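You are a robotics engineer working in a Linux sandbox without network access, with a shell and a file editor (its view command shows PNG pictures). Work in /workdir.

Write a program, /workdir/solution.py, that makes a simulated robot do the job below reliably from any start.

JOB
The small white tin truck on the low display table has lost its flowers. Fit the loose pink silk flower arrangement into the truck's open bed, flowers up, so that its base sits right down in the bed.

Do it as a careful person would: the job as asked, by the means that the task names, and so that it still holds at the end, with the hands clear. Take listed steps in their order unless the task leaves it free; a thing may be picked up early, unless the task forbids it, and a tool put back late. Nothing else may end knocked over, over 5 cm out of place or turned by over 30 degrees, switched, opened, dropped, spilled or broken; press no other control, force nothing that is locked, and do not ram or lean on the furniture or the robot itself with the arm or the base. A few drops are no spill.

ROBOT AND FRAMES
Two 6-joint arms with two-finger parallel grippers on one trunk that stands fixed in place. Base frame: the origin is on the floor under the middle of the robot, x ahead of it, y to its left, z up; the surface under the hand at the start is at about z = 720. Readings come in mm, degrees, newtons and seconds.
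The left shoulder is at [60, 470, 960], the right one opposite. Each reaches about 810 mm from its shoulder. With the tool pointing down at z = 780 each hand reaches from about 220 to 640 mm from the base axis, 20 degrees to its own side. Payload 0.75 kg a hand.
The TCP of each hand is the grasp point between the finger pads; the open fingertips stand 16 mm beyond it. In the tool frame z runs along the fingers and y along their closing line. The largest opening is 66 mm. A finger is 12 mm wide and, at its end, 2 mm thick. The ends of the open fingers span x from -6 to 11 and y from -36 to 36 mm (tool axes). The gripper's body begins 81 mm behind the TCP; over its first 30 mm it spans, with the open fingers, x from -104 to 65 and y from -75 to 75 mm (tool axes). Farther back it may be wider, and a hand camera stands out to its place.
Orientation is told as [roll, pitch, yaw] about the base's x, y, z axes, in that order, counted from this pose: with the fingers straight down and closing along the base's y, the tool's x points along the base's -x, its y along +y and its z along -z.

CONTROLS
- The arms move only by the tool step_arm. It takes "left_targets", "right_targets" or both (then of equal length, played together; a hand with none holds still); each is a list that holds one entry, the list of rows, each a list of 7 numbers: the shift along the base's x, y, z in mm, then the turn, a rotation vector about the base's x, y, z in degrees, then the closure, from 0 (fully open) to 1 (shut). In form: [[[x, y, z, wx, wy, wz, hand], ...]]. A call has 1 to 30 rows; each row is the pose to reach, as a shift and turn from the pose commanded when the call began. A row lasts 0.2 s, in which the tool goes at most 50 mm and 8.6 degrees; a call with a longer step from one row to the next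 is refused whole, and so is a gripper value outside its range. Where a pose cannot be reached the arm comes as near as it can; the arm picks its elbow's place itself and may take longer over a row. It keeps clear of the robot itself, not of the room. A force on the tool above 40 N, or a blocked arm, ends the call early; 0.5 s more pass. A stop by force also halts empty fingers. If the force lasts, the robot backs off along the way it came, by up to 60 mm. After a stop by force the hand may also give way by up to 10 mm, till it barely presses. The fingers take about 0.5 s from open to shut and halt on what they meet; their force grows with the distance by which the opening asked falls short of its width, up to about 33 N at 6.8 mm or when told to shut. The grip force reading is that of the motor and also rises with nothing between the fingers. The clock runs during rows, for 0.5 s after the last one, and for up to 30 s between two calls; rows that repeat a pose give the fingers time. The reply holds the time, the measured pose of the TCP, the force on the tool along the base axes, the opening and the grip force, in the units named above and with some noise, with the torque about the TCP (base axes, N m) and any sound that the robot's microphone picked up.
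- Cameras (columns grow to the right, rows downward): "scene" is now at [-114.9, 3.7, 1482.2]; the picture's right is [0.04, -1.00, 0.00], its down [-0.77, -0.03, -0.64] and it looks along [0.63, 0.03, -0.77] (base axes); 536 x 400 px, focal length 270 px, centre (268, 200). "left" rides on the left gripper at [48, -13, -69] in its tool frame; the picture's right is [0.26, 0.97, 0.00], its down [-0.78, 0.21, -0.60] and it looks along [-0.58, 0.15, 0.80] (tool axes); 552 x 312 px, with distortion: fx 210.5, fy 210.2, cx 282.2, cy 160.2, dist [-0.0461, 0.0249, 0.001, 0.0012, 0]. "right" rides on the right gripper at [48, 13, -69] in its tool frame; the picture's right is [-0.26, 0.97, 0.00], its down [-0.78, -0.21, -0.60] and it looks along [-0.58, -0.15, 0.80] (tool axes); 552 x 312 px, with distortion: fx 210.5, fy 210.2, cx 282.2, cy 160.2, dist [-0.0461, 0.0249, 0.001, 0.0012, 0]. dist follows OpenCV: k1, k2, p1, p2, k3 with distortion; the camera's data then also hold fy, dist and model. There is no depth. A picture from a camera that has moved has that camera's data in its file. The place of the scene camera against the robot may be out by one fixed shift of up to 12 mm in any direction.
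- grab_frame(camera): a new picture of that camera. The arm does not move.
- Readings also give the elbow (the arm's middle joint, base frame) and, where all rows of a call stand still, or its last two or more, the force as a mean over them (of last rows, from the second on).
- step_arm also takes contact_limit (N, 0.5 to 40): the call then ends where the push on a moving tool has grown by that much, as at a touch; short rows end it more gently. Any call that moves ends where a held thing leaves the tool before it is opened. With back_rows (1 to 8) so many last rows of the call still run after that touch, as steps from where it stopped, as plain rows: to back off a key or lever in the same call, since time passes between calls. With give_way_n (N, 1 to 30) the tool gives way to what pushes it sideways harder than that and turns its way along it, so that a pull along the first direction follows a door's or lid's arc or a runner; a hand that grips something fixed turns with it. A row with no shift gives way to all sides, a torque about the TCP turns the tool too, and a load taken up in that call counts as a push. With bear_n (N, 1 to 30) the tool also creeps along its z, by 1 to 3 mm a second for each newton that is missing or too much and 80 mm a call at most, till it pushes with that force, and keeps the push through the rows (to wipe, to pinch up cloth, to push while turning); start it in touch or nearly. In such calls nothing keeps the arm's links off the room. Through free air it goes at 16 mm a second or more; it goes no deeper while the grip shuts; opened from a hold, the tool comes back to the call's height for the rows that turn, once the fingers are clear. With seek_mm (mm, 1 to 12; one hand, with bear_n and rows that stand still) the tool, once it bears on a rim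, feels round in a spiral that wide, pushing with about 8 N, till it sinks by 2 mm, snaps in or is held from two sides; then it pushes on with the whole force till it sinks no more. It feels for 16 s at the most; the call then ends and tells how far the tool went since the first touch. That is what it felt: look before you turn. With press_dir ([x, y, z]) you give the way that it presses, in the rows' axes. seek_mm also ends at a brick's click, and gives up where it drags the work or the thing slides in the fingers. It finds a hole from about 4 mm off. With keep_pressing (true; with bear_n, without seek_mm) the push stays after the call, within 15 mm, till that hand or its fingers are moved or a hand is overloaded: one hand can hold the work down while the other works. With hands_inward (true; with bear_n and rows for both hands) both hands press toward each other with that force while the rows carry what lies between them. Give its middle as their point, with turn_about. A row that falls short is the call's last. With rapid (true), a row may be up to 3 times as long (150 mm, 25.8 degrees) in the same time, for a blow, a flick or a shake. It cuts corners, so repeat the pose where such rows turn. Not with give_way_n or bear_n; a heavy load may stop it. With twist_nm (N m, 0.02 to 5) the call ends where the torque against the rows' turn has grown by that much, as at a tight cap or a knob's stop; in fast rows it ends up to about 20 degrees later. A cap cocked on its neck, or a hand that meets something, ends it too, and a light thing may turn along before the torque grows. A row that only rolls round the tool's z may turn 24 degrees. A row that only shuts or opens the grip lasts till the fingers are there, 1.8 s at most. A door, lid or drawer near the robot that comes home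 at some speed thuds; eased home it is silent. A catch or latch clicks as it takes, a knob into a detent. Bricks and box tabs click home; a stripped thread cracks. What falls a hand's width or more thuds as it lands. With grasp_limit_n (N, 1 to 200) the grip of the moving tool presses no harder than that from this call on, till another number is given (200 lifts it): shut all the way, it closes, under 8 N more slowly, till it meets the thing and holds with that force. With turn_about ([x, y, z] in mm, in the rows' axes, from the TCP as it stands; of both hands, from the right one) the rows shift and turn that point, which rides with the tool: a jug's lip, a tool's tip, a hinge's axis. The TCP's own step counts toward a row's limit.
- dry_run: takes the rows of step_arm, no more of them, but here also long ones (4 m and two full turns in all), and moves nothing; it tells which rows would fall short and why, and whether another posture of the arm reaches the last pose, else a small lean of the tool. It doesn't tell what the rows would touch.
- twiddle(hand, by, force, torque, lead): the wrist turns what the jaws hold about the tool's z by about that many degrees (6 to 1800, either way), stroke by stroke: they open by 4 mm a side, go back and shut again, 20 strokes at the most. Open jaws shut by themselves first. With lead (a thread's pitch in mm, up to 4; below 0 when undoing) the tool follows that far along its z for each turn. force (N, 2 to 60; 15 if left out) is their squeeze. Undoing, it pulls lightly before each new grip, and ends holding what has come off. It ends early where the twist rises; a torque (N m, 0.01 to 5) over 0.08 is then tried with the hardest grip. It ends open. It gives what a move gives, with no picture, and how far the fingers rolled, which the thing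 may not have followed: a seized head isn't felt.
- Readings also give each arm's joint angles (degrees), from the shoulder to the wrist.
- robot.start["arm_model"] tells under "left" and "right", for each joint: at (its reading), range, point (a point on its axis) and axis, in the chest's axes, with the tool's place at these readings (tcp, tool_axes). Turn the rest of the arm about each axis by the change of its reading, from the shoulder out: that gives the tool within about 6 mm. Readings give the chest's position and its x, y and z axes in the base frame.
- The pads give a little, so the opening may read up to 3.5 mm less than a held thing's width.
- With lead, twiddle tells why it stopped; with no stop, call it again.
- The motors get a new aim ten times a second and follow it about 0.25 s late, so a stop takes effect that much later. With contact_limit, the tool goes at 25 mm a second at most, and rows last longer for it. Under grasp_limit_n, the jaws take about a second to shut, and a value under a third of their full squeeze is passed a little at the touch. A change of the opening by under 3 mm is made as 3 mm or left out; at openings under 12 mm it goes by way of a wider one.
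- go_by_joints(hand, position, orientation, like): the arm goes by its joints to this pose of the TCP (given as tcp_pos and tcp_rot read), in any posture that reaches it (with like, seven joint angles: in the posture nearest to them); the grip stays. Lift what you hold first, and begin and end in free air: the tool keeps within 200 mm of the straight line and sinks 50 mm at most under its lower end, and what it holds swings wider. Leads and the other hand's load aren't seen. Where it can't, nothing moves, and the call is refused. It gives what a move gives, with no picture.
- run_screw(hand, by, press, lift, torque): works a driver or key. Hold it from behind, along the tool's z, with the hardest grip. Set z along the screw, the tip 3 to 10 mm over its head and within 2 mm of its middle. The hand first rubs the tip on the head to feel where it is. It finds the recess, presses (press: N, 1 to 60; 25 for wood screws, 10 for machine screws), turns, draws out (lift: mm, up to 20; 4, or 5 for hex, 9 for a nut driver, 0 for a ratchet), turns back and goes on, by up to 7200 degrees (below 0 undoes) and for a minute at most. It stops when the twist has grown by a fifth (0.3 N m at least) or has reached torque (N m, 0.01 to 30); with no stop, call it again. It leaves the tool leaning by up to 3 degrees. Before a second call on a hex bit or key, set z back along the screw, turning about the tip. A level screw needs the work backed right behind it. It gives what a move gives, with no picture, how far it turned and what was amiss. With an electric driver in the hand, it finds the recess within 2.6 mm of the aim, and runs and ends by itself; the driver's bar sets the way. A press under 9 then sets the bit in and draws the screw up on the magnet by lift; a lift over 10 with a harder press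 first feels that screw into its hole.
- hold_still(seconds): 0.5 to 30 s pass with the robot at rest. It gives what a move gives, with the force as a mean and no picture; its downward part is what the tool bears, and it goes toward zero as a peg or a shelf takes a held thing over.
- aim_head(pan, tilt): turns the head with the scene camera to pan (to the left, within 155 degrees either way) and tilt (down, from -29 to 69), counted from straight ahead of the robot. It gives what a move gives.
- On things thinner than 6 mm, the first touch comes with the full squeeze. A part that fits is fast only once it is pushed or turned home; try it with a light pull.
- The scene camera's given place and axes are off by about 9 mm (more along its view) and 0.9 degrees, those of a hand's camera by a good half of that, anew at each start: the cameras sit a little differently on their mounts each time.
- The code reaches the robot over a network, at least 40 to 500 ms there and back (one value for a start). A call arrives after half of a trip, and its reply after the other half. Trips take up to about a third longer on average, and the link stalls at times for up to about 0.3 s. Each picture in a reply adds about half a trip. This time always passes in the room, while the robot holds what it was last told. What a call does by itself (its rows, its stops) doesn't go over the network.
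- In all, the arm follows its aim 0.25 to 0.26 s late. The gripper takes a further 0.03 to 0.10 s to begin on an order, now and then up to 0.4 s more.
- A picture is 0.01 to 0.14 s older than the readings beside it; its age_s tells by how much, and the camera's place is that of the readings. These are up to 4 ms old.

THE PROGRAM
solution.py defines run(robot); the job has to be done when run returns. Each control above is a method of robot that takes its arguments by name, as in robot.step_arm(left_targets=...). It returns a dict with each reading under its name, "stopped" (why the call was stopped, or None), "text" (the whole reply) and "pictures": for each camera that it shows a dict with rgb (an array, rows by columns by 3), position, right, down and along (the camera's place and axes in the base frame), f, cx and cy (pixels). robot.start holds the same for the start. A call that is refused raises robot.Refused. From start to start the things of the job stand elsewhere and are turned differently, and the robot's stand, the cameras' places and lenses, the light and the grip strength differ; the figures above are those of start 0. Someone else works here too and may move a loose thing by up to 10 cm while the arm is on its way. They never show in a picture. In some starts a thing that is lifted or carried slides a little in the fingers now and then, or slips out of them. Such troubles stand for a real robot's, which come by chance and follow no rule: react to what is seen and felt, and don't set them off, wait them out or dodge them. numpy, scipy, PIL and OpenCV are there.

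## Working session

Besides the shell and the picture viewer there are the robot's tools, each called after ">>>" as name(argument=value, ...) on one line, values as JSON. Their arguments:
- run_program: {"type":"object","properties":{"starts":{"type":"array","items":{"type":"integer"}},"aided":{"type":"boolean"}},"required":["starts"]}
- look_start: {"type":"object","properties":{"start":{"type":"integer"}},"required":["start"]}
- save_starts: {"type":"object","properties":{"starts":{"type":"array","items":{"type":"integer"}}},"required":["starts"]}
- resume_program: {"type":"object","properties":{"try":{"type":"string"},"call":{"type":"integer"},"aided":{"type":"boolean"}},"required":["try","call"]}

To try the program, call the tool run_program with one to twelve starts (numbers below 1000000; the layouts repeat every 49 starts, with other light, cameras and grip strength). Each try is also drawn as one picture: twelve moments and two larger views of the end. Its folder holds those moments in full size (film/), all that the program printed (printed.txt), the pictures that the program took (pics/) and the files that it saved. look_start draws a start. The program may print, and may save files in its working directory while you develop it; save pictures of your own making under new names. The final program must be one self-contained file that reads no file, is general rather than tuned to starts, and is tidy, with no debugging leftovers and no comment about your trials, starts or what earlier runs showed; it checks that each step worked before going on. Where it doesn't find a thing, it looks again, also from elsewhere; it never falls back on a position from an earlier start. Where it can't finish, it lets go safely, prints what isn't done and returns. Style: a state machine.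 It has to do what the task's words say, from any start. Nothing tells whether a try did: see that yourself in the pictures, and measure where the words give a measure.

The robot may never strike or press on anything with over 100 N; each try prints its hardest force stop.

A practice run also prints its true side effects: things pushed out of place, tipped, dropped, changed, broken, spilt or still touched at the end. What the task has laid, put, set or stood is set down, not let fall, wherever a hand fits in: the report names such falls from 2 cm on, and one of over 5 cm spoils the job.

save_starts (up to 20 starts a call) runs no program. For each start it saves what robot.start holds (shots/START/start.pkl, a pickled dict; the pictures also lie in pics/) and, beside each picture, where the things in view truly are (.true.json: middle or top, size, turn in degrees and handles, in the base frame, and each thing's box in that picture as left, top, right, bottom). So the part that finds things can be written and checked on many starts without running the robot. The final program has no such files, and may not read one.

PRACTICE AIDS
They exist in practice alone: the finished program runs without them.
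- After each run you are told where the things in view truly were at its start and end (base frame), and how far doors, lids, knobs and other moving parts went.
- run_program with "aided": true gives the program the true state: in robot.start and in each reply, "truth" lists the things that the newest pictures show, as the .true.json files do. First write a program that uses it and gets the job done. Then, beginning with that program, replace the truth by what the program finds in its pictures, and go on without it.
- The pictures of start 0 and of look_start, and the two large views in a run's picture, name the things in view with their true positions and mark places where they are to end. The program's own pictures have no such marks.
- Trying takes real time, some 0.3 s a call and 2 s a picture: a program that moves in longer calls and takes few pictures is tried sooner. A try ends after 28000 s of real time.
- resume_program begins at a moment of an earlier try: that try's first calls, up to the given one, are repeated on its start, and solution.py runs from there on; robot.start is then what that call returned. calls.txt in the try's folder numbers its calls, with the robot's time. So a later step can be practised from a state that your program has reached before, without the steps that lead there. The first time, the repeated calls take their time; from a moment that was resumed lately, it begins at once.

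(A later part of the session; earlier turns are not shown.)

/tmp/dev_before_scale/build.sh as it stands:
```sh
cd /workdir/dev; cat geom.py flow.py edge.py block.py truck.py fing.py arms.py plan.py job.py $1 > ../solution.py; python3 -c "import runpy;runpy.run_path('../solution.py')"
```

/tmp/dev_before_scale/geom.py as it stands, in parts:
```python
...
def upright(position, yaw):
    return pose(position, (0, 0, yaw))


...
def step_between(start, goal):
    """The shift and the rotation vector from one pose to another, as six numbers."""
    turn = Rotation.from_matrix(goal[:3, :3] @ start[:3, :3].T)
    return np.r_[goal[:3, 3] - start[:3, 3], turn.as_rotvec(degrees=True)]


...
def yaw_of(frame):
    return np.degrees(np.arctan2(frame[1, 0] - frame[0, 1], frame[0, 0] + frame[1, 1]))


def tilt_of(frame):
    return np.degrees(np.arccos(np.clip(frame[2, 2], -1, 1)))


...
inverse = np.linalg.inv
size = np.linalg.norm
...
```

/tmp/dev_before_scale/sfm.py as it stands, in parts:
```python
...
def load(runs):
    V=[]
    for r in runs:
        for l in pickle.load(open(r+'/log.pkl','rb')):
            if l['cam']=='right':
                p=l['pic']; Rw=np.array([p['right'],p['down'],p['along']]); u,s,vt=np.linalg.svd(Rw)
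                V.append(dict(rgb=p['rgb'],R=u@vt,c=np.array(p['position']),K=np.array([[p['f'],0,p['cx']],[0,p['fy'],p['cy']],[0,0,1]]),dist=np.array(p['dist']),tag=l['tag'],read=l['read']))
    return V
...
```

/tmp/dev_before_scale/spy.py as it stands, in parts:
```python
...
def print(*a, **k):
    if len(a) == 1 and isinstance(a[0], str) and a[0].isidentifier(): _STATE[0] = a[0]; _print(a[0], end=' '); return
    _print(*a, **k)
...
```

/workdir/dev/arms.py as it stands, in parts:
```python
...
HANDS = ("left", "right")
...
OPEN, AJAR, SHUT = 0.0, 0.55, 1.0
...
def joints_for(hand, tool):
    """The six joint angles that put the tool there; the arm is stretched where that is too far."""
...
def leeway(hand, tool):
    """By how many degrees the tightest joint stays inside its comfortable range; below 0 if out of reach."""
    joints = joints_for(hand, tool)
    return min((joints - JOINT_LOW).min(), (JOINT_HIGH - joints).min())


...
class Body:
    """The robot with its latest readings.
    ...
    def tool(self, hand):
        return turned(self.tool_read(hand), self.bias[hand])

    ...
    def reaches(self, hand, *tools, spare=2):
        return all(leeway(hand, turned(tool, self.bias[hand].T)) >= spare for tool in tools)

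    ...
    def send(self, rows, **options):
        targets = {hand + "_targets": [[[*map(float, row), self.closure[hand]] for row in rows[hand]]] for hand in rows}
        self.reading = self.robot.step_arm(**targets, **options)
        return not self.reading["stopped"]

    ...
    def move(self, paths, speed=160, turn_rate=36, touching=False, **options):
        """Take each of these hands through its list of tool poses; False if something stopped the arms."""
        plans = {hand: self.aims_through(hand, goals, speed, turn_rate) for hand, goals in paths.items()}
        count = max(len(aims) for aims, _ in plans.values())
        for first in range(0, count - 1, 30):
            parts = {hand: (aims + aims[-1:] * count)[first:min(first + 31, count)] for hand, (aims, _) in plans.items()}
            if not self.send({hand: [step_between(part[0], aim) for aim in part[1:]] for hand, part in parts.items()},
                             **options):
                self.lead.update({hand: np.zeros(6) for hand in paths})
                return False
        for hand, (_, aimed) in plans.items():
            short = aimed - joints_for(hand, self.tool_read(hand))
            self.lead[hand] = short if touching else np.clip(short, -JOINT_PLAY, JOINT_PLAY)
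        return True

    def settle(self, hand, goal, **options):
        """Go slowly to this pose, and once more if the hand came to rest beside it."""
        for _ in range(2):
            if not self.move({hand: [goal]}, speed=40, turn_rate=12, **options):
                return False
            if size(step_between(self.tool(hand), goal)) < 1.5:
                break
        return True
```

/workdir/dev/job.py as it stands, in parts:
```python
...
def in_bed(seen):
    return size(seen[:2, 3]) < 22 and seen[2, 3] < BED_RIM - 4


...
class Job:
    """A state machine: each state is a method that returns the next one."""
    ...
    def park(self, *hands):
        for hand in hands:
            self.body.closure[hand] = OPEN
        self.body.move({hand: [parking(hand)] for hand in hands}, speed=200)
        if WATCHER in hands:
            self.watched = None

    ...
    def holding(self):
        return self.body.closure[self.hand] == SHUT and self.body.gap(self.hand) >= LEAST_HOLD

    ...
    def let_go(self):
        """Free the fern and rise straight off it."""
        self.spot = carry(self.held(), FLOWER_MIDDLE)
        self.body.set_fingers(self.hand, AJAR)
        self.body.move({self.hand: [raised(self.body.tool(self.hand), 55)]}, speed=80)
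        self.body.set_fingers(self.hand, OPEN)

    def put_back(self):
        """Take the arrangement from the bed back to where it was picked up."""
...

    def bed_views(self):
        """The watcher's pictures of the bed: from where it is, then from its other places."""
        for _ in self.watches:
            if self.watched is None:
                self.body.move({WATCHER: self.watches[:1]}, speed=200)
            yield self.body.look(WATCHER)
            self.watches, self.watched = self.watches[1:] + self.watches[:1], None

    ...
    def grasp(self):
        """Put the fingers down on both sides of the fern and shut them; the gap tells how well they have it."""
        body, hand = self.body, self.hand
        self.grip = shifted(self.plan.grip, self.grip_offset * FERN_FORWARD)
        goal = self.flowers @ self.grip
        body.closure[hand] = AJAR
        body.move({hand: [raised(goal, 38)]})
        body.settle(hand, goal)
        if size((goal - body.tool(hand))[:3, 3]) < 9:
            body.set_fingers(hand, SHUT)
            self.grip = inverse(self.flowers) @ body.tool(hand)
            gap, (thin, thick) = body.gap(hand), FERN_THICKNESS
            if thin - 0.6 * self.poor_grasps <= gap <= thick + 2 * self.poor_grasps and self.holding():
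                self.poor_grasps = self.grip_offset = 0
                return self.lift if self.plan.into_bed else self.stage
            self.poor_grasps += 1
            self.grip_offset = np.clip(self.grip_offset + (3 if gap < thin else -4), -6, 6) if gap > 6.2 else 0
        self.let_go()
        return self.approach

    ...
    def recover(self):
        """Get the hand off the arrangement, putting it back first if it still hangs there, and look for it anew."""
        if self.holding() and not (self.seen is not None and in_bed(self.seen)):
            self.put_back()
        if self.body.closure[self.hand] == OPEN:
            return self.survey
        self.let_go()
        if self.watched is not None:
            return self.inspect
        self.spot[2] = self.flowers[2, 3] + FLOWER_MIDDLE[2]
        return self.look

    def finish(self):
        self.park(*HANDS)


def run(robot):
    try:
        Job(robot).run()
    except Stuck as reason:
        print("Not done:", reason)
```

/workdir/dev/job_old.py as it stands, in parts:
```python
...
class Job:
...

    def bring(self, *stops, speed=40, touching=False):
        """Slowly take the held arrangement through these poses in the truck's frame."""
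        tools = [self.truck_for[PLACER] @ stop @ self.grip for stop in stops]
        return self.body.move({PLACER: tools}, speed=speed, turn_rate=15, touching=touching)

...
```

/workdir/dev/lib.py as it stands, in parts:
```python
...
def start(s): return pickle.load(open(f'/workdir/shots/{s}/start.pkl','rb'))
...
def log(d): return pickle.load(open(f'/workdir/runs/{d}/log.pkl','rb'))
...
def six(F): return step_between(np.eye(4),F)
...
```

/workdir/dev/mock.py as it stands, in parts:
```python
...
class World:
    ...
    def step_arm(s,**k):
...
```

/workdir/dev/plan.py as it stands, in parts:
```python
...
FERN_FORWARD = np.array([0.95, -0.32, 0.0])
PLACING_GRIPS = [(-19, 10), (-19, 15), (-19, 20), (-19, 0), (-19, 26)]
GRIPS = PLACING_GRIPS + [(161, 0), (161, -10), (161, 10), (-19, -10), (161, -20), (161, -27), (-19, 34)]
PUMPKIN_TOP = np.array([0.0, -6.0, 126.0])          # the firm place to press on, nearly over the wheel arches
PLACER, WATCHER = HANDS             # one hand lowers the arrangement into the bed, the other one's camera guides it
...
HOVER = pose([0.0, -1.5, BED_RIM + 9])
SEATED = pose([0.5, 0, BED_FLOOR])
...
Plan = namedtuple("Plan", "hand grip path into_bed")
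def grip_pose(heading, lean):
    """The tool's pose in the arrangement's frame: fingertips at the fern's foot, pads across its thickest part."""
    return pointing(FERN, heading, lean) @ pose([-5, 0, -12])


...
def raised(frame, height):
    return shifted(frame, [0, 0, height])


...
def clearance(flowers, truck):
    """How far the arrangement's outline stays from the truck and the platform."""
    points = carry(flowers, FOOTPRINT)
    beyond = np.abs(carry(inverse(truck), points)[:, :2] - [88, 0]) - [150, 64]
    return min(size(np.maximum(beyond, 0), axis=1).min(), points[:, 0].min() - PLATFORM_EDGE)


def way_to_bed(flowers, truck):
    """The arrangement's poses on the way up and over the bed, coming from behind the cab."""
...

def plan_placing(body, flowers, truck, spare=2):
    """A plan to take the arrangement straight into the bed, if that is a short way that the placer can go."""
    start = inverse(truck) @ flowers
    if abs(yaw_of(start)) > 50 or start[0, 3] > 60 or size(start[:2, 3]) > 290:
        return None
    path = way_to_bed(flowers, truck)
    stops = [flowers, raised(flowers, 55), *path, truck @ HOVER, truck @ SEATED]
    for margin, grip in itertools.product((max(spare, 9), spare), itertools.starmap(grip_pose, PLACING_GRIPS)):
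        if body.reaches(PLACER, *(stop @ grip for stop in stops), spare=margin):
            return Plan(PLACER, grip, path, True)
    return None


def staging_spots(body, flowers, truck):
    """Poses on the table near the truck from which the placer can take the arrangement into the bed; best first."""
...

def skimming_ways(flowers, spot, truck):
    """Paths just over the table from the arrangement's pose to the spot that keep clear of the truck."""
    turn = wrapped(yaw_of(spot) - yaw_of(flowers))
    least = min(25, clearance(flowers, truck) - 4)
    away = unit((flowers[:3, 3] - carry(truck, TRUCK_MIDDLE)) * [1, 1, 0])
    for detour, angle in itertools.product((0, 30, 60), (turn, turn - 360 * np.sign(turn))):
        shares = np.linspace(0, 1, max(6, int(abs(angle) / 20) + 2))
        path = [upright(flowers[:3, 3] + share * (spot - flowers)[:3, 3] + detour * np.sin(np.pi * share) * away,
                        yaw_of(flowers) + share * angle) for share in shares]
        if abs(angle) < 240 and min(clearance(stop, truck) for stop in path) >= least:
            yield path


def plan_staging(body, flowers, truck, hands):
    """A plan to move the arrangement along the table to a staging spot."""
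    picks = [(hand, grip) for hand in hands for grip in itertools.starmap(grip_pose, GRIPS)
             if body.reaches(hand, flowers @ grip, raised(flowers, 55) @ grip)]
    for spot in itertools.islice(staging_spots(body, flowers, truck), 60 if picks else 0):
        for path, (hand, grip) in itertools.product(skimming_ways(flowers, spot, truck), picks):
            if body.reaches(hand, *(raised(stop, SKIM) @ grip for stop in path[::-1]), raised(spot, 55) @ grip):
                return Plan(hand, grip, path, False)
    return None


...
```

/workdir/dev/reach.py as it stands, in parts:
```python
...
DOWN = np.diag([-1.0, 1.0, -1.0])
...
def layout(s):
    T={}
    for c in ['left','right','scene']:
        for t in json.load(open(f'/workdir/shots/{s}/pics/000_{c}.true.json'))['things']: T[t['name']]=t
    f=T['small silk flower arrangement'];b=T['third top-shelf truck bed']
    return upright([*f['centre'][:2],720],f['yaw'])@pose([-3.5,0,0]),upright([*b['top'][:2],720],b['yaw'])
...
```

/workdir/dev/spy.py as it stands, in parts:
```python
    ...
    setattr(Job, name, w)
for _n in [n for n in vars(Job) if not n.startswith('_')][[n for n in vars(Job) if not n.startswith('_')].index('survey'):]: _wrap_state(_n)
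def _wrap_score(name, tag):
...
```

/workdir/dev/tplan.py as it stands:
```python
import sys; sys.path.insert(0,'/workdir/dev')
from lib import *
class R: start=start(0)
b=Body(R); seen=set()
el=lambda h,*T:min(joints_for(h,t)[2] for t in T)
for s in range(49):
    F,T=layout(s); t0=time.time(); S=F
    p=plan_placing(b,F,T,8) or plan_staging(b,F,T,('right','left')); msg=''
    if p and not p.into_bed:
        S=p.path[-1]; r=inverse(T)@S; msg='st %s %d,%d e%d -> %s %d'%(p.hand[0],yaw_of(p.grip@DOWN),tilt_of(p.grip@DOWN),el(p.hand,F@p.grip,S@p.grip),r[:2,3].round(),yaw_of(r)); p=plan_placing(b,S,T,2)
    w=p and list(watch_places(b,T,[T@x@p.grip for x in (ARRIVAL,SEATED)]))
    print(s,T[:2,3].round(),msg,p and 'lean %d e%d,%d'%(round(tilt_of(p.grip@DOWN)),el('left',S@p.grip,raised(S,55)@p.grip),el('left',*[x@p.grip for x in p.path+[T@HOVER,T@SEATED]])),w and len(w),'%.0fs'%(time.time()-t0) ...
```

View /tmp/a.png

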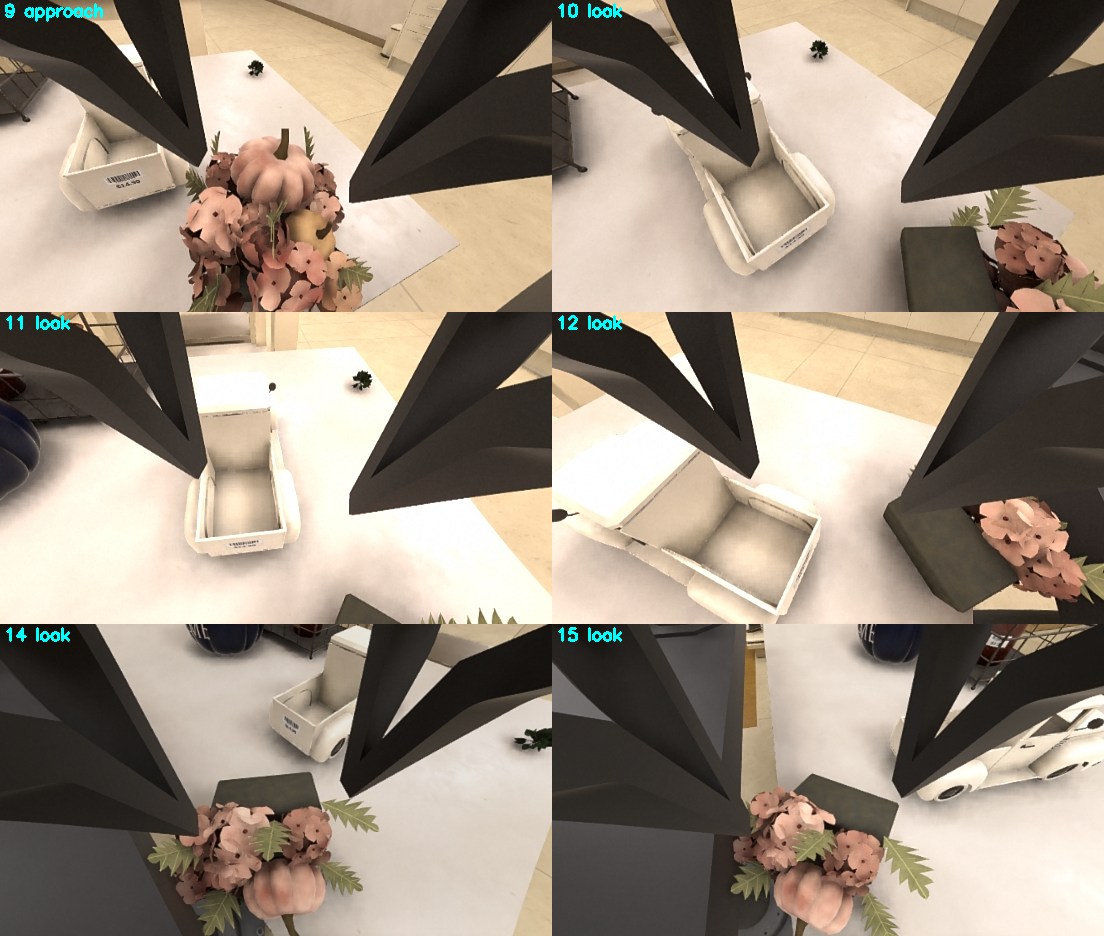

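```bash
cd /workdir/dev; cat ../runs/037_start35/trace.txt | cut -c1-200; python3 - <<'E'
import sys; sys.path.insert(0,'/workdir/dev')
from lib import *
class R: start=start(0)
b=Body(R)
L=log('037_start35'); j=L[-1]['job']; print(j['truck_for'], j['bias'])
F,T=layout(35); print(six(F),six(T))
print('clear',clearance(F,T))
picks=[(h,g) for h in HANDS for g in GRIPS if b.reaches(h,F@grip_pose(*g),raised(F,55)@grip_pose(*g))]
print(picks)
sp=list(staging_spots(b,F,T)); print(len(sp),[six(inverse(T)@s)[[0,1,5]] for s in sp[:10]])
for s in sp[:10]: print(len(list(skimming_ways(F,s,T))))
print(plan_staging(b,F,T,('right','left')))
E
```

```text
survey@0 #0s 
sight_truck@5 #1l #2r 
look@14 #3r F10.6 true [-62 -241 0] y45 t0 B[417 0 751 0] 
choose@17 
{'left': array([[  1. ,   0. ,   0. , 411.8],
       [ -0. ,   1. ,   0. ,  -6.1],
       [  0. ,   0. ,   1. , 723.1],
       [  0. ,   0. ,   0. ,   1. ]]), 'right': array([[  1. ,   0. ,  -0. , 420.5],
       [ -0. ,   1. ,   0. ,  -5.9],
       [ -0. ,   0. ,   1. , 716.2],
       [  0. ,   0. ,   0. ,   1. ]])} {'left': array([[ 1.,  0.,  0.],
       [-0.,  1.,  0.],
       [-0., -0.,  1.]]), 'right': array([[ 1. ,  0.1,  0. ],
       [-0.1,  1. , -0.1],
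       [-0. ,  0.1,  1. ]])}
[ 355.5 -243.5  720.     0.     0.    45. ] [417.   0. 720.   0.   0.   0.]
clear 76.94439046210351
[('right', (-19, 10)), ('right', (-19, 15)), ('right', (-19, 20)), ('right', (-19, 0)), ('right', (-19, 26)), ('right', (-19, -10)), ('right', (161, -20)), ('right', (161, -27))]
294 [array([  0., 180.,   0.]), array([-20., 180.,   0.]), array([-60., 180.,   0.]), array([ 20., 180.,   0.]), array([  0., 200.,   0.]), array([-20., 200.,   0.]), array([ 20., 200.,   0.]), array([-40., 180.,   0.]), array([-40., 200.,   0.]), array([ 40., 180.,   0.])]
0
0
0
0
0
0
0
0
0
0
None
```

```bash
cd /workdir/dev; python3 - <<'E'
import sys; sys.path.insert(0,'/workdir/dev')
from lib import *
class R: start=start(0)
b=Body(R)
F,T=layout(35)
t0=time.time()
sp=list(staging_spots(b,F,T)); print(time.time()-t0)
for i,s in enumerate(sp):
    r=six(inverse(T)@s)[[0,1,5]]
    if r[1]<100:
        p=plan_placing(b,s,T,2)
        print(i,r,round(clearance(s,T)),len(list(skimming_ways(F,s,T))), round(tilt_of(p.grip@DOWN)), round(min(leeway('left',x@p.grip) for x in (s,raised(s,55),*p.path))))
E
python3 tplan.py
```

```text
4.004783630371094
0 [467.  50.] st r 161,0 e94 -> [-140. -160.] -15 lean 20 e47,36 5 1s
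1 [417.  50.] st r -19,9 e101 -> [-100. -180.] -15 lean 26 e48,38 5 1s
2 [517. 100.] st r -19,9 e73 -> [-100. -180.] -15 lean 26 e53,45 5 1s
3 [467.  50.] st r 161,0 e96 -> [-140. -160.] -15 lean 20 e47,36 5 1s
4 [467.  50.] st r -19,9 e95 -> [-140. -160.] -15 lean 20 e47,36 5 1s
5 [467. 100.] st r 161,0 e55 -> [ -80. -180.] 0 lean 26 e48,38 5 0s
6 [517.  50.] st r -19,9 e44 -> [-140. -160.] -15 lean 26 e48,38 5 1s
7 [517.   0.] st r -19,9 e83 -> [-200.  -40.] 0 lean 26 e74,44 5 1s
8 [417.  50.] st r -19,9 e77 -> [-100. -180.] -15 lean 26 e48,38 5 1s
9 [517.  50.] st r -19,9 e88 -> [-140. -160.] -15 lean 26 e48,38 5 1s
10 [467.   0.] st r 161,0 e100 -> [-140. -140.] -29 lean 26 e51,43 5 1s
11 [467. 100.] st r -19,9 e69 -> [-100. -180.] 0 lean 26 e52,43 5 0s
12 [467. 100.] st r -19,9 e87 -> [-100. -180.] 0 lean 26 e52,43 5 1s
13 [467.  50.] st r 161,0 e96 -> [-140. -160.] -15 lean 20 e47,36 5 1s
14 [467.   0.] st r 161,0 e90 -> [-140. -140.] -29 lean 26 e51,43 5 1s
15 [417.  50.] st r 161,0 e85 -> [-100. -180.] -15 lean 26 e48,38 5 1s
16 [467. 100.] st r -19,9 e87 -> [-100. -180.] 0 lean 26 e52,43 5 0s
17 [517.   0.] st r -19,9 e58 -> [-200.  -40.] 0 lean 26 e74,44 5 1s
18 [417.  50.] st r -19,9 e82 -> [-100. -180.] -15 lean 26 e48,38 5 1s
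19 [517. 100.] st r 161,0 e66 -> [-140. -180.] 0 lean 26 e50,41 5 1s
20 [467. 100.] st r -19,9 e87 -> [-100. -180.] 0 lean 26 e52,43 5 0s
21 [467.  50.] st r -19,9 e76 -> [-140. -160.] -14 lean 20 e47,36 5 1s
22 [467.  50.] st r -19,9 e91 -> [-140. -160.] -15 lean 20 e47,36 5 1s
23 [467. 100.] st r -19,9 e87 -> [-100. -180.] 0 lean 26 e52,43 5 0s
24 [517.  50.] st r -19,9 e78 -> [-140. -160.] -15 lean 26 e48,38 5 1s
25 [417.  50.] st r -19,9 e101 -> [-100. -180.] -15 lean 26 e48,38 5 1s
26 [467.   0.] st r 161,0 e90 -> [-140. -140.] -30 lean 26 e51,43 5 1s
27 [467. 100.] st r -19,9 e87 -> [-100. -180.] 0 lean 26 e52,43 5 0s
28 [417.  50.] st r 161,0 e102 -> [-100. -180.] -15 lean 26 e48,38 5 0s
29 [467. 100.] st r -19,9 e87 -> [-100. -180.] 0 lean 26 e52,43 5 0s
30 [467.  50.] st r -19,9 e70 -> [-140. -160.] -15 lean 20 e47,36 5 1s
31 [467.  50.] st r 161,0 e96 -> [-140. -160.] -15 lean 20 e47,36 5 1s
32 [517. 100.] st r -19,9 e73 -> [-100. -180.] -15 lean 26 e53,45 5 0s
33 [467.  50.] st r -19,9 e95 -> [-140. -160.] -15 lean 20 e47,36 5 0s
34 [467.   0.] st r -19,9 e98 -> [-140. -140.] -29 lean 26 e51,43 5 1s
35 [417.   0.]  None None 1s
36 [467.  50.] st r -19,9 e95 -> [-140. -160.] -15 lean 20 e47,36 5 1s
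37 [467.  50.] st r -19,9 e90 -> [-140. -160.] -15 lean 20 e47,36 5 1s
38 [467.  50.] st r -19,9 e95 -> [-140. -160.] -15 lean 20 e47,36 5 1s
39 [467.  50.] st r -19,9 e66 -> [-140. -160.] -15 lean 20 e47,36 5 1s
40 [517.  50.] st r 161,0 e88 -> [-140. -160.] -15 lean 26 e48,38 5 0s
41 [467.  50.] st r -19,9 e95 -> [-140. -160.] -15 lean 20 e47,36 5 1s
42 [467.  50.] st r 161,0 e53 -> [-140. -160.] -15 lean 20 e47,36 5 1s
43 [517.  50.] st r -19,9 e77 -> [-140. -160.] -15 lean 26 e48,38 5 1s
44 [467.   0.] st r 161,0 e100 -> [-140. -140.] -29 lean 26 e51,43 5 1s
45 [467.  50.] st r 161,0 e94 -> [-140. -160.] -15 lean 20 e47,36 5 0s
46 [517. 100.] st r -19,9 e73 -> [-100. -180.] -15 lean 26 e53,45 5 0s
47 [260. 401.]  lean 10 e93,87 4 0s
48 [517.  50.] st r -19,9 e88 -> [-140. -160.] -15 lean 26 e48,38 5 1s
```

```bash
cd /workdir/dev; python3 - <<'E'
import sys; sys.path.insert(0,'/workdir/dev')
from lib import *
class R: start=start(0)
b=Body(R)
F,T=layout(35)
out=[]
for x,y,yaw in itertools.product(range(-220,61,10),range(-220,0,10),range(-45,46,15)):
    s=T@upright([x,y,0],yaw); c=clearance(s,T)
    if c<22: continue
    path=way_to_bed(s,T)
    lw=[min(leeway('left',q@grip_pose(-19,l)) for q in (s,raised(s,55),*path,T@HOVER)) for l in (20,26,34)]
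    if max(lw)>2: out.append((x,y,yaw,round(c),np.round(lw)))
out.sort(key=lambda o:-o[4][1]-o[3]*.5)
for o in out[:25]: print(o)
E
```

```text
(-120, -140, -45, 24, array([18., 22., 18.]))
(-110, -160, -45, 33, array([-10.,  17.,  22.]))
(-120, -140, -30, 26, array([10., 20., 23.]))
(-110, -150, -30, 32, array([-12.,  17.,  21.]))
(-120, -150, -45, 25, array([10., 20., 20.]))
(-110, -140, -30, 25, array([ 7., 19., 23.]))
(-110, -150, -45, 24, array([ 7., 19., 20.]))
(-120, -160, -45, 25, array([-1., 18., 21.]))
(-120, -150, -30, 26, array([-2., 17., 21.]))
(-100, -160, -45, 27, array([-12.,  16.,  21.]))
(-110, -170, -45, 35, array([-12.,  11.,  20.]))
(-110, -160, -30, 36, array([-12.,   9.,  19.]))
(-100, -150, -30, 24, array([-12.,  15.,  20.]))
(-120, -170, -45, 25, array([-12.,  14.,  20.]))
(-120, -160, -30, 26, array([-12.,  12.,  19.]))
(-120, -140, -15, 28, array([-12.,  11.,  18.]))
(-100, -170, -45, 34, array([-12.,   8.,  19.]))
(-100, -160, -30, 31, array([-12.,   6.,  18.]))
(-110, -180, -45, 35, array([-12.,   1.,  18.]))
(-90, -170, -45, 29, array([-12.,   4.,  18.]))
(-120, -180, -45, 25, array([-12.,   5.,  18.]))
(-90, -200, -45, 55, array([-12., -12.,   7.]))
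(-90, -160, -30, 25, array([-12.,   3.,  18.]))
(-110, -170, -30, 36, array([-12.,  -3.,  17.]))
(-100, -180, -45, 42, array([-12.,  -6.,  17.]))
```

```bash
cd /workdir/runs; python3 ../dev/summ.py 037; for d in 037_start*; do echo "== $d"; grep -E "^(choose.*left|approach|grasp)" $d/trace.txt | tail -n +4 | cut -c1-120| head -9; done
```

```text
2 S T l a g8.6 st l l a g8.6 ^ A4 E t W3(70/-0/-0) LOW3(59/-1/-2) I1(58/-1/-2) P1(30/-1/-0) I1(31/0/-1) OK B (8, 7, -2)
3 S T l a g8.3 st l l a g8.1 ^ A3 E A2 E A2 E t W3(68/-0/-1) LOW1(66/-1/-1) I1(67/-0/-2) P2(34/0/0) I1(33/-0/0) OK B (8, 12, -4)
4 S T l a g8.6 st l a l l a g8.3 ^ ! REC l3 S l3 S l3 S l3 S l3 S l3 S l3 S l3 S l3 S l3 S B (1, 0, 0)
11 S T l a g8.6 st l l a g24.8 a g8.6 ^ A3 E t W5(69/-1/-5) LOW I1(69/-0/-5) P1(32/-0/-0) I1(32/-0/-0) OK B (3, 4, -1)
12 S T l a g8.2 st l a g8.2 st l l a g24.6 a g8.2 ^ A4 E t W3(65/-1/-1) LOW1(62/-0/-1) I1(60/-0/-1) P1(34/0/0) I1(33/-0/-0) OK B (6, 6, -2)
16 S T l a a g8.5 st l l a g8.5 ^ A2 E A2 E A3 E t W4(61/-0/-0) LOW3(40/-1/-1) I1(34/-0/0) OK B (7, 9, -2)
27 S T l a g8.3 st l l a g21.8 a g8.3 ^ A4 E t W3(66/-0/-0) LOW4(46/-0/-1) I1(45/-1/-1) P1(33/-0/0) I1(32/-1/0) OK B (12, 11, -4)
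35 S T l B (0, 0, 0)
== 037_start11
choose@51 left True -19 20 
approach@55 #7l H9.2 true [-109 -184 0] y-2 t0 B[467 100 751 0] 
grasp@57 gap 24.8 g24.8> 
approach@67 #8l H9.6 true [-111 -193 0] y-6 t0 B[467 100 751 0] 
grasp@68 gap 8.6 
== 037_start12
grasp@52 gap 8.2 
choose@70 left True -19 26 
choose@77 left True -19 26 
approach@81 #9l H9.3 true [-103 -184 0] y0 t0 B[467 100 751 0] 
grasp@84 gap 24.6 g24.6> 
approach@96 #10l H9.4 true [-103 -188 0] y2 t0 B[467 100 751 0] 
grasp@97 gap 8.2 
== 037_start16
choose@38 left True -19 26 
choose@45 left True -19 26 
approach@49 #8l H9.9 true [-86 -186 0] y1 t0 B[467 100 751 0] 
grasp@51 gap 8.5 
== 037_start2
choose@46 left True -19 26 
approach@50 #7l H9.0 true [-102 -173 0] y-5 t0 B[517 100 751 0] 
grasp@53 gap 8.6 
== 037_start27
choose@54 left True -19 20 
approach@59 #7l H10.9 true [-96 -179 0] y3 t0 B[467 100 751 0] 
grasp@62 gap 21.8 g21.8> 
approach@75 #8l H11.3 true [-94 -183 0] y3 t0 B[467 100 751 0] 
grasp@77 gap 8.3 
== 037_start3
choose@51 left True -19 26 
approach@55 #7l H7.1 F7.3 true [-130 -189 0] y-14 t0 B[467 50 751 0] 
grasp@57 gap 8.1 
== 037_start35
== 037_start4
choose@51 left True -19 10 
choose@57 left True -19 10 
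approach@61 #9l H10.2 true [-158 -126 0] y-19 t0 B[467 50 751 0] 
grasp@63 gap 8.3 
```

```bash
cd /workdir/dev; python3 - <<'E'
import sys; sys.path.insert(0,'/workdir/dev')
from lib import *
for d in ('037_start11','037_start12','037_start27','037_start16','037_start2','037_start3'):
    M=pickle.load(open(f'/workdir/runs/{d}/moves.pkl','rb'))
    print(d)
    for m in M:
        if m['hand']=='left' and m['state'] in('approach','grasp'):
            print('  ',m['state'],'%.0f'%m['time'],'err',step_between(m['goals'][-1],m['end']),'f',np.round(m['f1']),'q',np.round(joints_for('left',m['end'])),m['gap'])
E
```

```text
037_start11
   approach 57 err [ -3.5   0.3 -11.6   1.5  -0.2  -0.5] f [ 2. -6.  6.] q [ 71.  43.  58. -18.  66.  54.] 65.9
   grasp 59 err [ -3.6   0.8 -10.6   1.4   0.   -0.3] f [-10.  28.  -2.] q [ 71.  48.  51. -18.  68.  53.] 29.9
   grasp 60 err [ 0.8  2.  -7.4  0.9  0.   0.2] f [  5. -19.  14.] q [ 70.  50.  55. -18.  62.  55.] 30.6
   grasp 61 err [ 0.5  2.3 -7.   0.5  0.4  0.1] f [  9. -27.   1.] q [ 70.  49.  55. -18.  62.  55.] 30.2
   grasp 66 err [ -0.5  -1.2 -10.7   1.    0.7  -0.2] f [-2.  4. -9.] q [ 70.  48.  49. -16.  70.  52.] 29.5
   approach 68 err [ 1.7 -2.2  4.1 -0.5  0.   0.1] f [ 11. -29.   0.] q [ 70.  43.  55. -17.  67.  53.] 65.5
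   grasp 70 err [-0.6  2.   3.6 -0.5 -0.1 -0.2] f [-8. 25. -1.] q [ 71.  46.  53. -16.  66.  50.] 29.5
   grasp 72 err [-0.9 -1.7 -1.  -0.4 -0.2  0. ] f [ 1. -5.  5.] q [ 71.  49.  55. -17.  61.  52.] 29.5
   grasp 73 err [ 1.2 -0.7  0.2 -0.3  0.   0.1] f [-1.  4. -1.] q [ 71.  49.  55. -17.  61.  52.] 29.5
037_start12
   approach 84 err [-2.3  0.  -2.8  1.  -0.4 -0.7] f [  7. -20.   0.] q [ 73.  39.  64. -23.  65.  65.] 65.9
   grasp 87 err [-1.2  0.6 -4.6  0.6 -0.2  0. ] f [-9. 28. -2.] q [ 71.  46.  54. -23.  66.  63.] 30.0
   grasp 89 err [-0.2  2.9 -3.7  0.4 -0.1 -0. ] f [-1.  2.  6.] q [ 71.  48.  58. -24.  60.  65.] 30.0
   grasp 90 err [-0.3  2.6 -5.7  0.4  0.1 -0.1] f [-6. 17.  1.] q [ 71.  48.  58. -24.  60.  65.] 30.0
   grasp 94 err [-0.7 -0.6 -5.5  0.4  0.4  0.1] f [ -0.   3. -10.] q [ 71.  46.  53. -22.  68.  62.] 29.6
   approach 97 err [-0.6 -3.1  5.  -0.3  0.   0. ] f [  8. -28.   1.] q [ 73.  39.  64. -23.  64.  66.] 65.5
   grasp 100 err [-1.5  3.3  0.1 -0.5 -0.4 -0.3] f [-11.  28.  -3.] q [ 71.  46.  54. -23.  66.  65.] 29.6
   grasp 102 err [ 1.1 -0.   0.7 -0.   0.1  0.4] f [-3.  6.  4.] q [ 71.  50.  54. -24.  63.  67.] 29.6
037_start27
   approach 62 err [ -2.1   1.4 -13.8   1.8  -0.3  -0.4] f [-3.  9.  2.] q [ 70.  45.  53. -17.  70.  56.] 66.1
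   grasp 64 err [ -2.5   0.6 -12.6   1.2   0.4   0.1] f [-6. 15.  2.] q [ 69.  51.  45. -16.  73.  54.] 30.1
   grasp 67 err [ 1.8 -0.4 -0.4  0.1 -0.7 -0.5] f [  5. -19.  17.] q [ 69.  51.  50. -17.  66.  55.] 30.2
   grasp 68 err [ 2.1 -0.2  0.  -0.2 -0.2 -0. ] f [  6. -18.  12.] q [ 68.  51.  49. -16.  67.  55.] 30.2
   grasp 74 err [ -1.    2.5 -18.8   1.7   0.8   0.8] f [-0.  1. -8.] q [ 68.  51.  43. -15.  75.  53.] 29.7
   approach 77 err [-1.6  1.2 -4.9  0.9  0.3  0.1] f [ 11. -30.   0.] q [ 70.  46.  50. -16.  73.  55.] 65.7
   grasp 80 err [-2.1  1.5  2.  -0.4 -0.2  0.1] f [-12.  28.  -3.] q [ 69.  50.  45. -15.  72.  54.] 29.7
   grasp 83 err [ 0.2  0.7  0.2 -0.4 -0.1 -0.2] f [ 1. -4.  6.] q [ 69.  52.  49. -16.  67.  55.] 29.7
037_start16
   approach 51 err [-2.6  0.5 -9.4  1.4 -0.5 -0.7] f [  8. -23.  -2.] q [ 71.  43.  60. -22.  62.  61.] 66.1
   grasp 54 err [-2.8  0.   0.7  0.2 -0.3 -0.3] f [-9. 22. -1.] q [ 69.  47.  52. -21.  65.  59.] 30.1
   grasp 55 err [ 0.6  0.5  0.5  0.  -0.2 -0.2] f [  3. -14.  10.] q [ 69.  50.  55. -21.  60.  60.] 30.1
037_start2
   approach 53 err [-3.   1.8 -9.5  1.6  0.2 -0.7] f [ 12. -24.  -3.] q [ 66.  43.  60. -20.  58.  49.] 66.0
   grasp 55 err [-1.8 -0.4  4.1 -0.3 -0.5  0.1] f [-10.  21.  -0.] q [ 65.  44.  57. -19.  58.  48.] 29.9
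   grasp 57 err [ 1.6 -0.2  2.  -0.2 -0.2 -0.1] f [ 0. -3.  9.] q [ 65.  47.  59. -20.  53.  50.] 30.2
   grasp 58 err [ 1.6 -0.4  1.8 -0.3 -0.3 -0.1] f [ 4. -7. 11.] q [ 65.  47.  59. -20.  53.  50.] 30.4
037_start3
   approach 57 err [-1.1 -1.2 -9.6  1.1  0.1 -0.2] f [-7. 26. -2.] q [ 74.  45.  54. -17.  61.  46.] 66.0
   grasp 59 err [  0.6   0.7 -10.5   1.    0.1   0.2] f [-9. 29. -2.] q [ 73.  52.  44. -16.  65.  43.] 29.9
   grasp 60 err [ 1.8 -1.5  0.2  0.3 -0.8 -0.2] f [  5. -19.  16.] q [ 73.  53.  47. -17.  59.  45.] 30.4
   grasp 62 err [ 1.7 -0.3  0.7 -0.3 -0.2 -0.1] f [  8. -26.   5.] q [ 73.  53.  49. -17.  58.  45.] 29.9
```

```bash
cd /workdir/dev; python3 - <<'E'
import re
p=open('plan.py').read()
p=p.replace('''PLACING_GRIPS = [(-19, 10), (-19, 15), (-19, 20), (-19, 0), (-19, 26)]
GRIPS = PLACING_GRIPS + [(161, 0), (161, -10), (161, 10), (-19, -10), (161, -20), (161, -27), (-19, 34)]''',
'''PLACING_GRIPS = [(-19, 10), (-19, 15), (-19, 20), (-19, 0), (-19, 26)]
FAR_GRIP = (-19, 33)
GRIPS = PLACING_GRIPS + [(161, 0), (161, -10), (161, 10), (-19, -10), (161, -20), (161, -27), FAR_GRIP]''')
a=p.index('def plan_placing'); b=p.index('def skimming_ways')
p=p[:a]+'''def plan_placing(body, flowers, truck, spare=2, grips=(*PLACING_GRIPS, FAR_GRIP)):
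    """A plan to take the arrangement straight into the bed, if that is a short way that the placer can go."""
    start = inverse(truck) @ flowers
    if abs(yaw_of(start)) > 55 or start[0, 3] > 60 or size(start[:2, 3]) > 290:
        return None
    path = way_to_bed(flowers, truck)
    stops = [raised(flowers, 55), flowers, *path, truck @ HOVER, truck @ SEATED]
    for margin, grip in itertools.product(sorted({max(spare, 9), spare}, reverse=True), itertools.starmap(grip_pose, grips)):
        if body.reaches(PLACER, *(stop @ grip for stop in stops), spare=margin):
            return Plan(PLACER, grip, path, True)
    return None


def staging_spots(body, flowers, truck):
    """Poses on the table near the truck from which the placer can take the arrangement into the bed; best first."""
    spots = []
    for x, y, yaw in itertools.product(range(-220, 61, 10), range(-220, 221, 20), range(-45, 46, 15)):
        spot = truck @ upright([x, y, 0], yaw)
        spot[2, 3] = flowers[2, 3]
        room = clearance(spot, truck)
        spots.append((size([x, y]) + abs(yaw) + 0.2 * size(spot[:3, 3] - flowers[:3, 3]) - 2 * min(room, 55), room, spot))
    spots.sort(key=lambda entry: entry[0])
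    return (spot for least_room, spare in ((35, 14), (30, 7), (22, 2)) for _, room, spot in spots
            if room >= least_room and plan_placing(body, spot, truck, spare, PLACING_GRIPS))


'''+p[b:]
p=p.replace("for spot in itertools.islice(staging_spots(body, flowers, truck), 60 if picks else 0):","for spot in staging_spots(body, flowers, truck) if picks else ():")
p=p.replace("least = min(25, clearance(flowers, truck) - 4)","least = min(25, clearance(flowers, truck) - 4, clearance(spot, truck) - 1)")
open('plan.py','w').write(p)
p=open('arms.py').read()
p=p.replace('''        """Go slowly to this pose, and once more if the hand came to rest beside it."""
        for _ in range(2):
            if not self.move({hand: [goal]}, speed=40, turn_rate=12, **options):
                return False
            if size(step_between(self.tool(hand), goal)) < 1.5:
                break
        return True''','''        """Go slowly to this pose, and again while the hand comes to rest beside it; False if it doesn't get there."""
        for tolerance in (2, 3, 3.5, 4.5):
            self.move({hand: [goal]}, speed=40, turn_rate=12)
            if size(step_between(self.tool(hand), goal)) < tolerance:
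                return True
        return False''').replace("def settle(self, hand, goal, **options):","def settle(self, hand, goal):")
open('arms.py','w').write(p)
E
grep -n "options" *.py | grep -E "^(arms|job|plan)"; python3 tplan.py | awk '{print}' | cut -c1-90 | sed -n '1p;2p;3p;6p;8p;11p;12p;36p;48p'
```

```text
arms.py:124:    def send(self, rows, **options):
arms.py:126:        self.reading = self.robot.step_arm(**targets, **options)
arms.py:143:    def move(self, paths, speed=160, turn_rate=36, touching=False, **options):
arms.py:150:                             **options):
job.py:123:    def take_through(self, stops, **options):
job.py:128:        arrived = self.body.move({self.hand: tools}, **options)
0 [467.  50.] st r 161,0 e94 -> [-130. -160.] -15 lean 20 e45,33 5 1s
1 [417.  50.] st r -19,9 e101 -> [-100. -180.] -15 lean 26 e48,38 5 1s
2 [517. 100.] st r -19,9 e84 -> [-130. -180.] 0 lean 26 e48,38 5 1s
5 [467. 100.] st r 161,0 e55 -> [ -80. -180.] 0 lean 26 e48,38 5 0s
7 [517.   0.] st r -19,9 e83 -> [-200.  -40.] 0 lean 26 e74,44 5 1s
10 [467.   0.] st r 161,0 e101 -> [-150. -140.] -29 lean 26 e53,45 5 1s
11 [467. 100.] st r -19,9 e69 -> [-100. -180.] 0 lean 26 e52,43 5 0s
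35 [417.   0.] st r -19,9 e105 -> [-110. -160.] -29 lean 26 e44,33 5 3s
47 [260. 401.]  lean 10 e93,87 4 0s
```

```bash
cd /workdir/dev; python3 - <<'E'
p=open('arms.py').read()
p=p.replace('''            self.move({hand: [goal]}, speed=40, turn_rate=12)
            if size(step_between(self.tool(hand), goal)) < tolerance:
                return True
        return False''','''            self.move({hand: [goal]}, speed=40, turn_rate=12)
            error = size(step_between(self.tool(hand), goal))
            if not tolerance < error < 14:
                break
        return error < 6''')
p=p.replace("def send(self, rows, **options):","def send(self, rows):").replace("step_arm(**targets, **options)","step_arm(**targets)")
p=p.replace("touching=False, **options):","touching=False):")
p=p.replace('''            if not self.send({hand: [step_between(part[0], aim) for aim in part[1:]] for hand, part in parts.items()},
                             **options):''','''            if not self.send({hand: [step_between(part[0], aim) for aim in part[1:]] for hand, part in parts.items()}):''')
open('arms.py','w').write(p)
p=open('job.py').read()
p=p.replace('''        body.settle(hand, goal)
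        if size((goal - body.tool(hand))[:3, 3]) < 9:
''','''        if body.settle(hand, goal):
''')
p=p.replace('''    def finish(self):
        self.park(*HANDS)


def run(robot):
    try:
        Job(robot).run()
    except Stuck as reason:
        print("Not done:", reason)''','''    def finish(self):
        self.park(*HANDS)

    def give_up(self):
        """Set down what is held and take the hands away."""
        if self.hand and self.body.closure[self.hand] != OPEN:
            self.set_down()
        self.park(*HANDS)


def run(robot):
    job = Job(robot)
    try:
        job.run()
    except (Stuck, robot.Refused) as reason:
        print("Not done: the flowers don't sit in the truck's bed, because", reason)
        job.give_up()''')
p=p.replace('''        if self.holding() and not (self.seen is not None and in_bed(self.seen)):
            self.put_back()
        if self.body.closure[self.hand] == OPEN:
            return self.survey
        self.let_go()
''','''        if self.body.closure[self.hand] == OPEN:
            return self.survey
        self.set_down()
''').replace('"""Get the hand off the arrangement, putting it back first if it still hangs there, and look for it anew."""','"""Get the hand off the arrangement and look for it anew."""')
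p=p.replace('''    def bed_views(self):''','''    def set_down(self):
        """Let go of the arrangement; if it hangs free, put it back first."""
        if self.holding() and self.plan.into_bed and not (self.seen is not None and in_bed(self.seen)):
            self.put_back()
        self.let_go()

    def bed_views(self):''')
open('job.py','w').write(p)
E
sed -i "s/for _n in \[n for n in vars(Job) if not n.startswith('_')\]\[\[n for n in vars(Job) if not n.startswith('_')\].index('survey'):\]/for _n in [n for n in vars(Job) if not n.startswith('_')][[n for n in vars(Job) if not n.startswith('_')].index('survey'):]/" spy.py; python3 mock.py 0 10 1 && sh build.sh spy.py
```

```text
{'survey': 10, 'sight_truck': 10, 'look': 31, 'choose': 31, 'approach': 34, 'grasp': 33, 'stage': 10, 'lift': 14, 'carry_over': 10, 'align': 10, 'enter': 18, 'tip_in': 15, 'wedge': 14, 'lower': 12, 'inspect': 20, 'press': 6, 'finish': 10, 'recover': 3}
```

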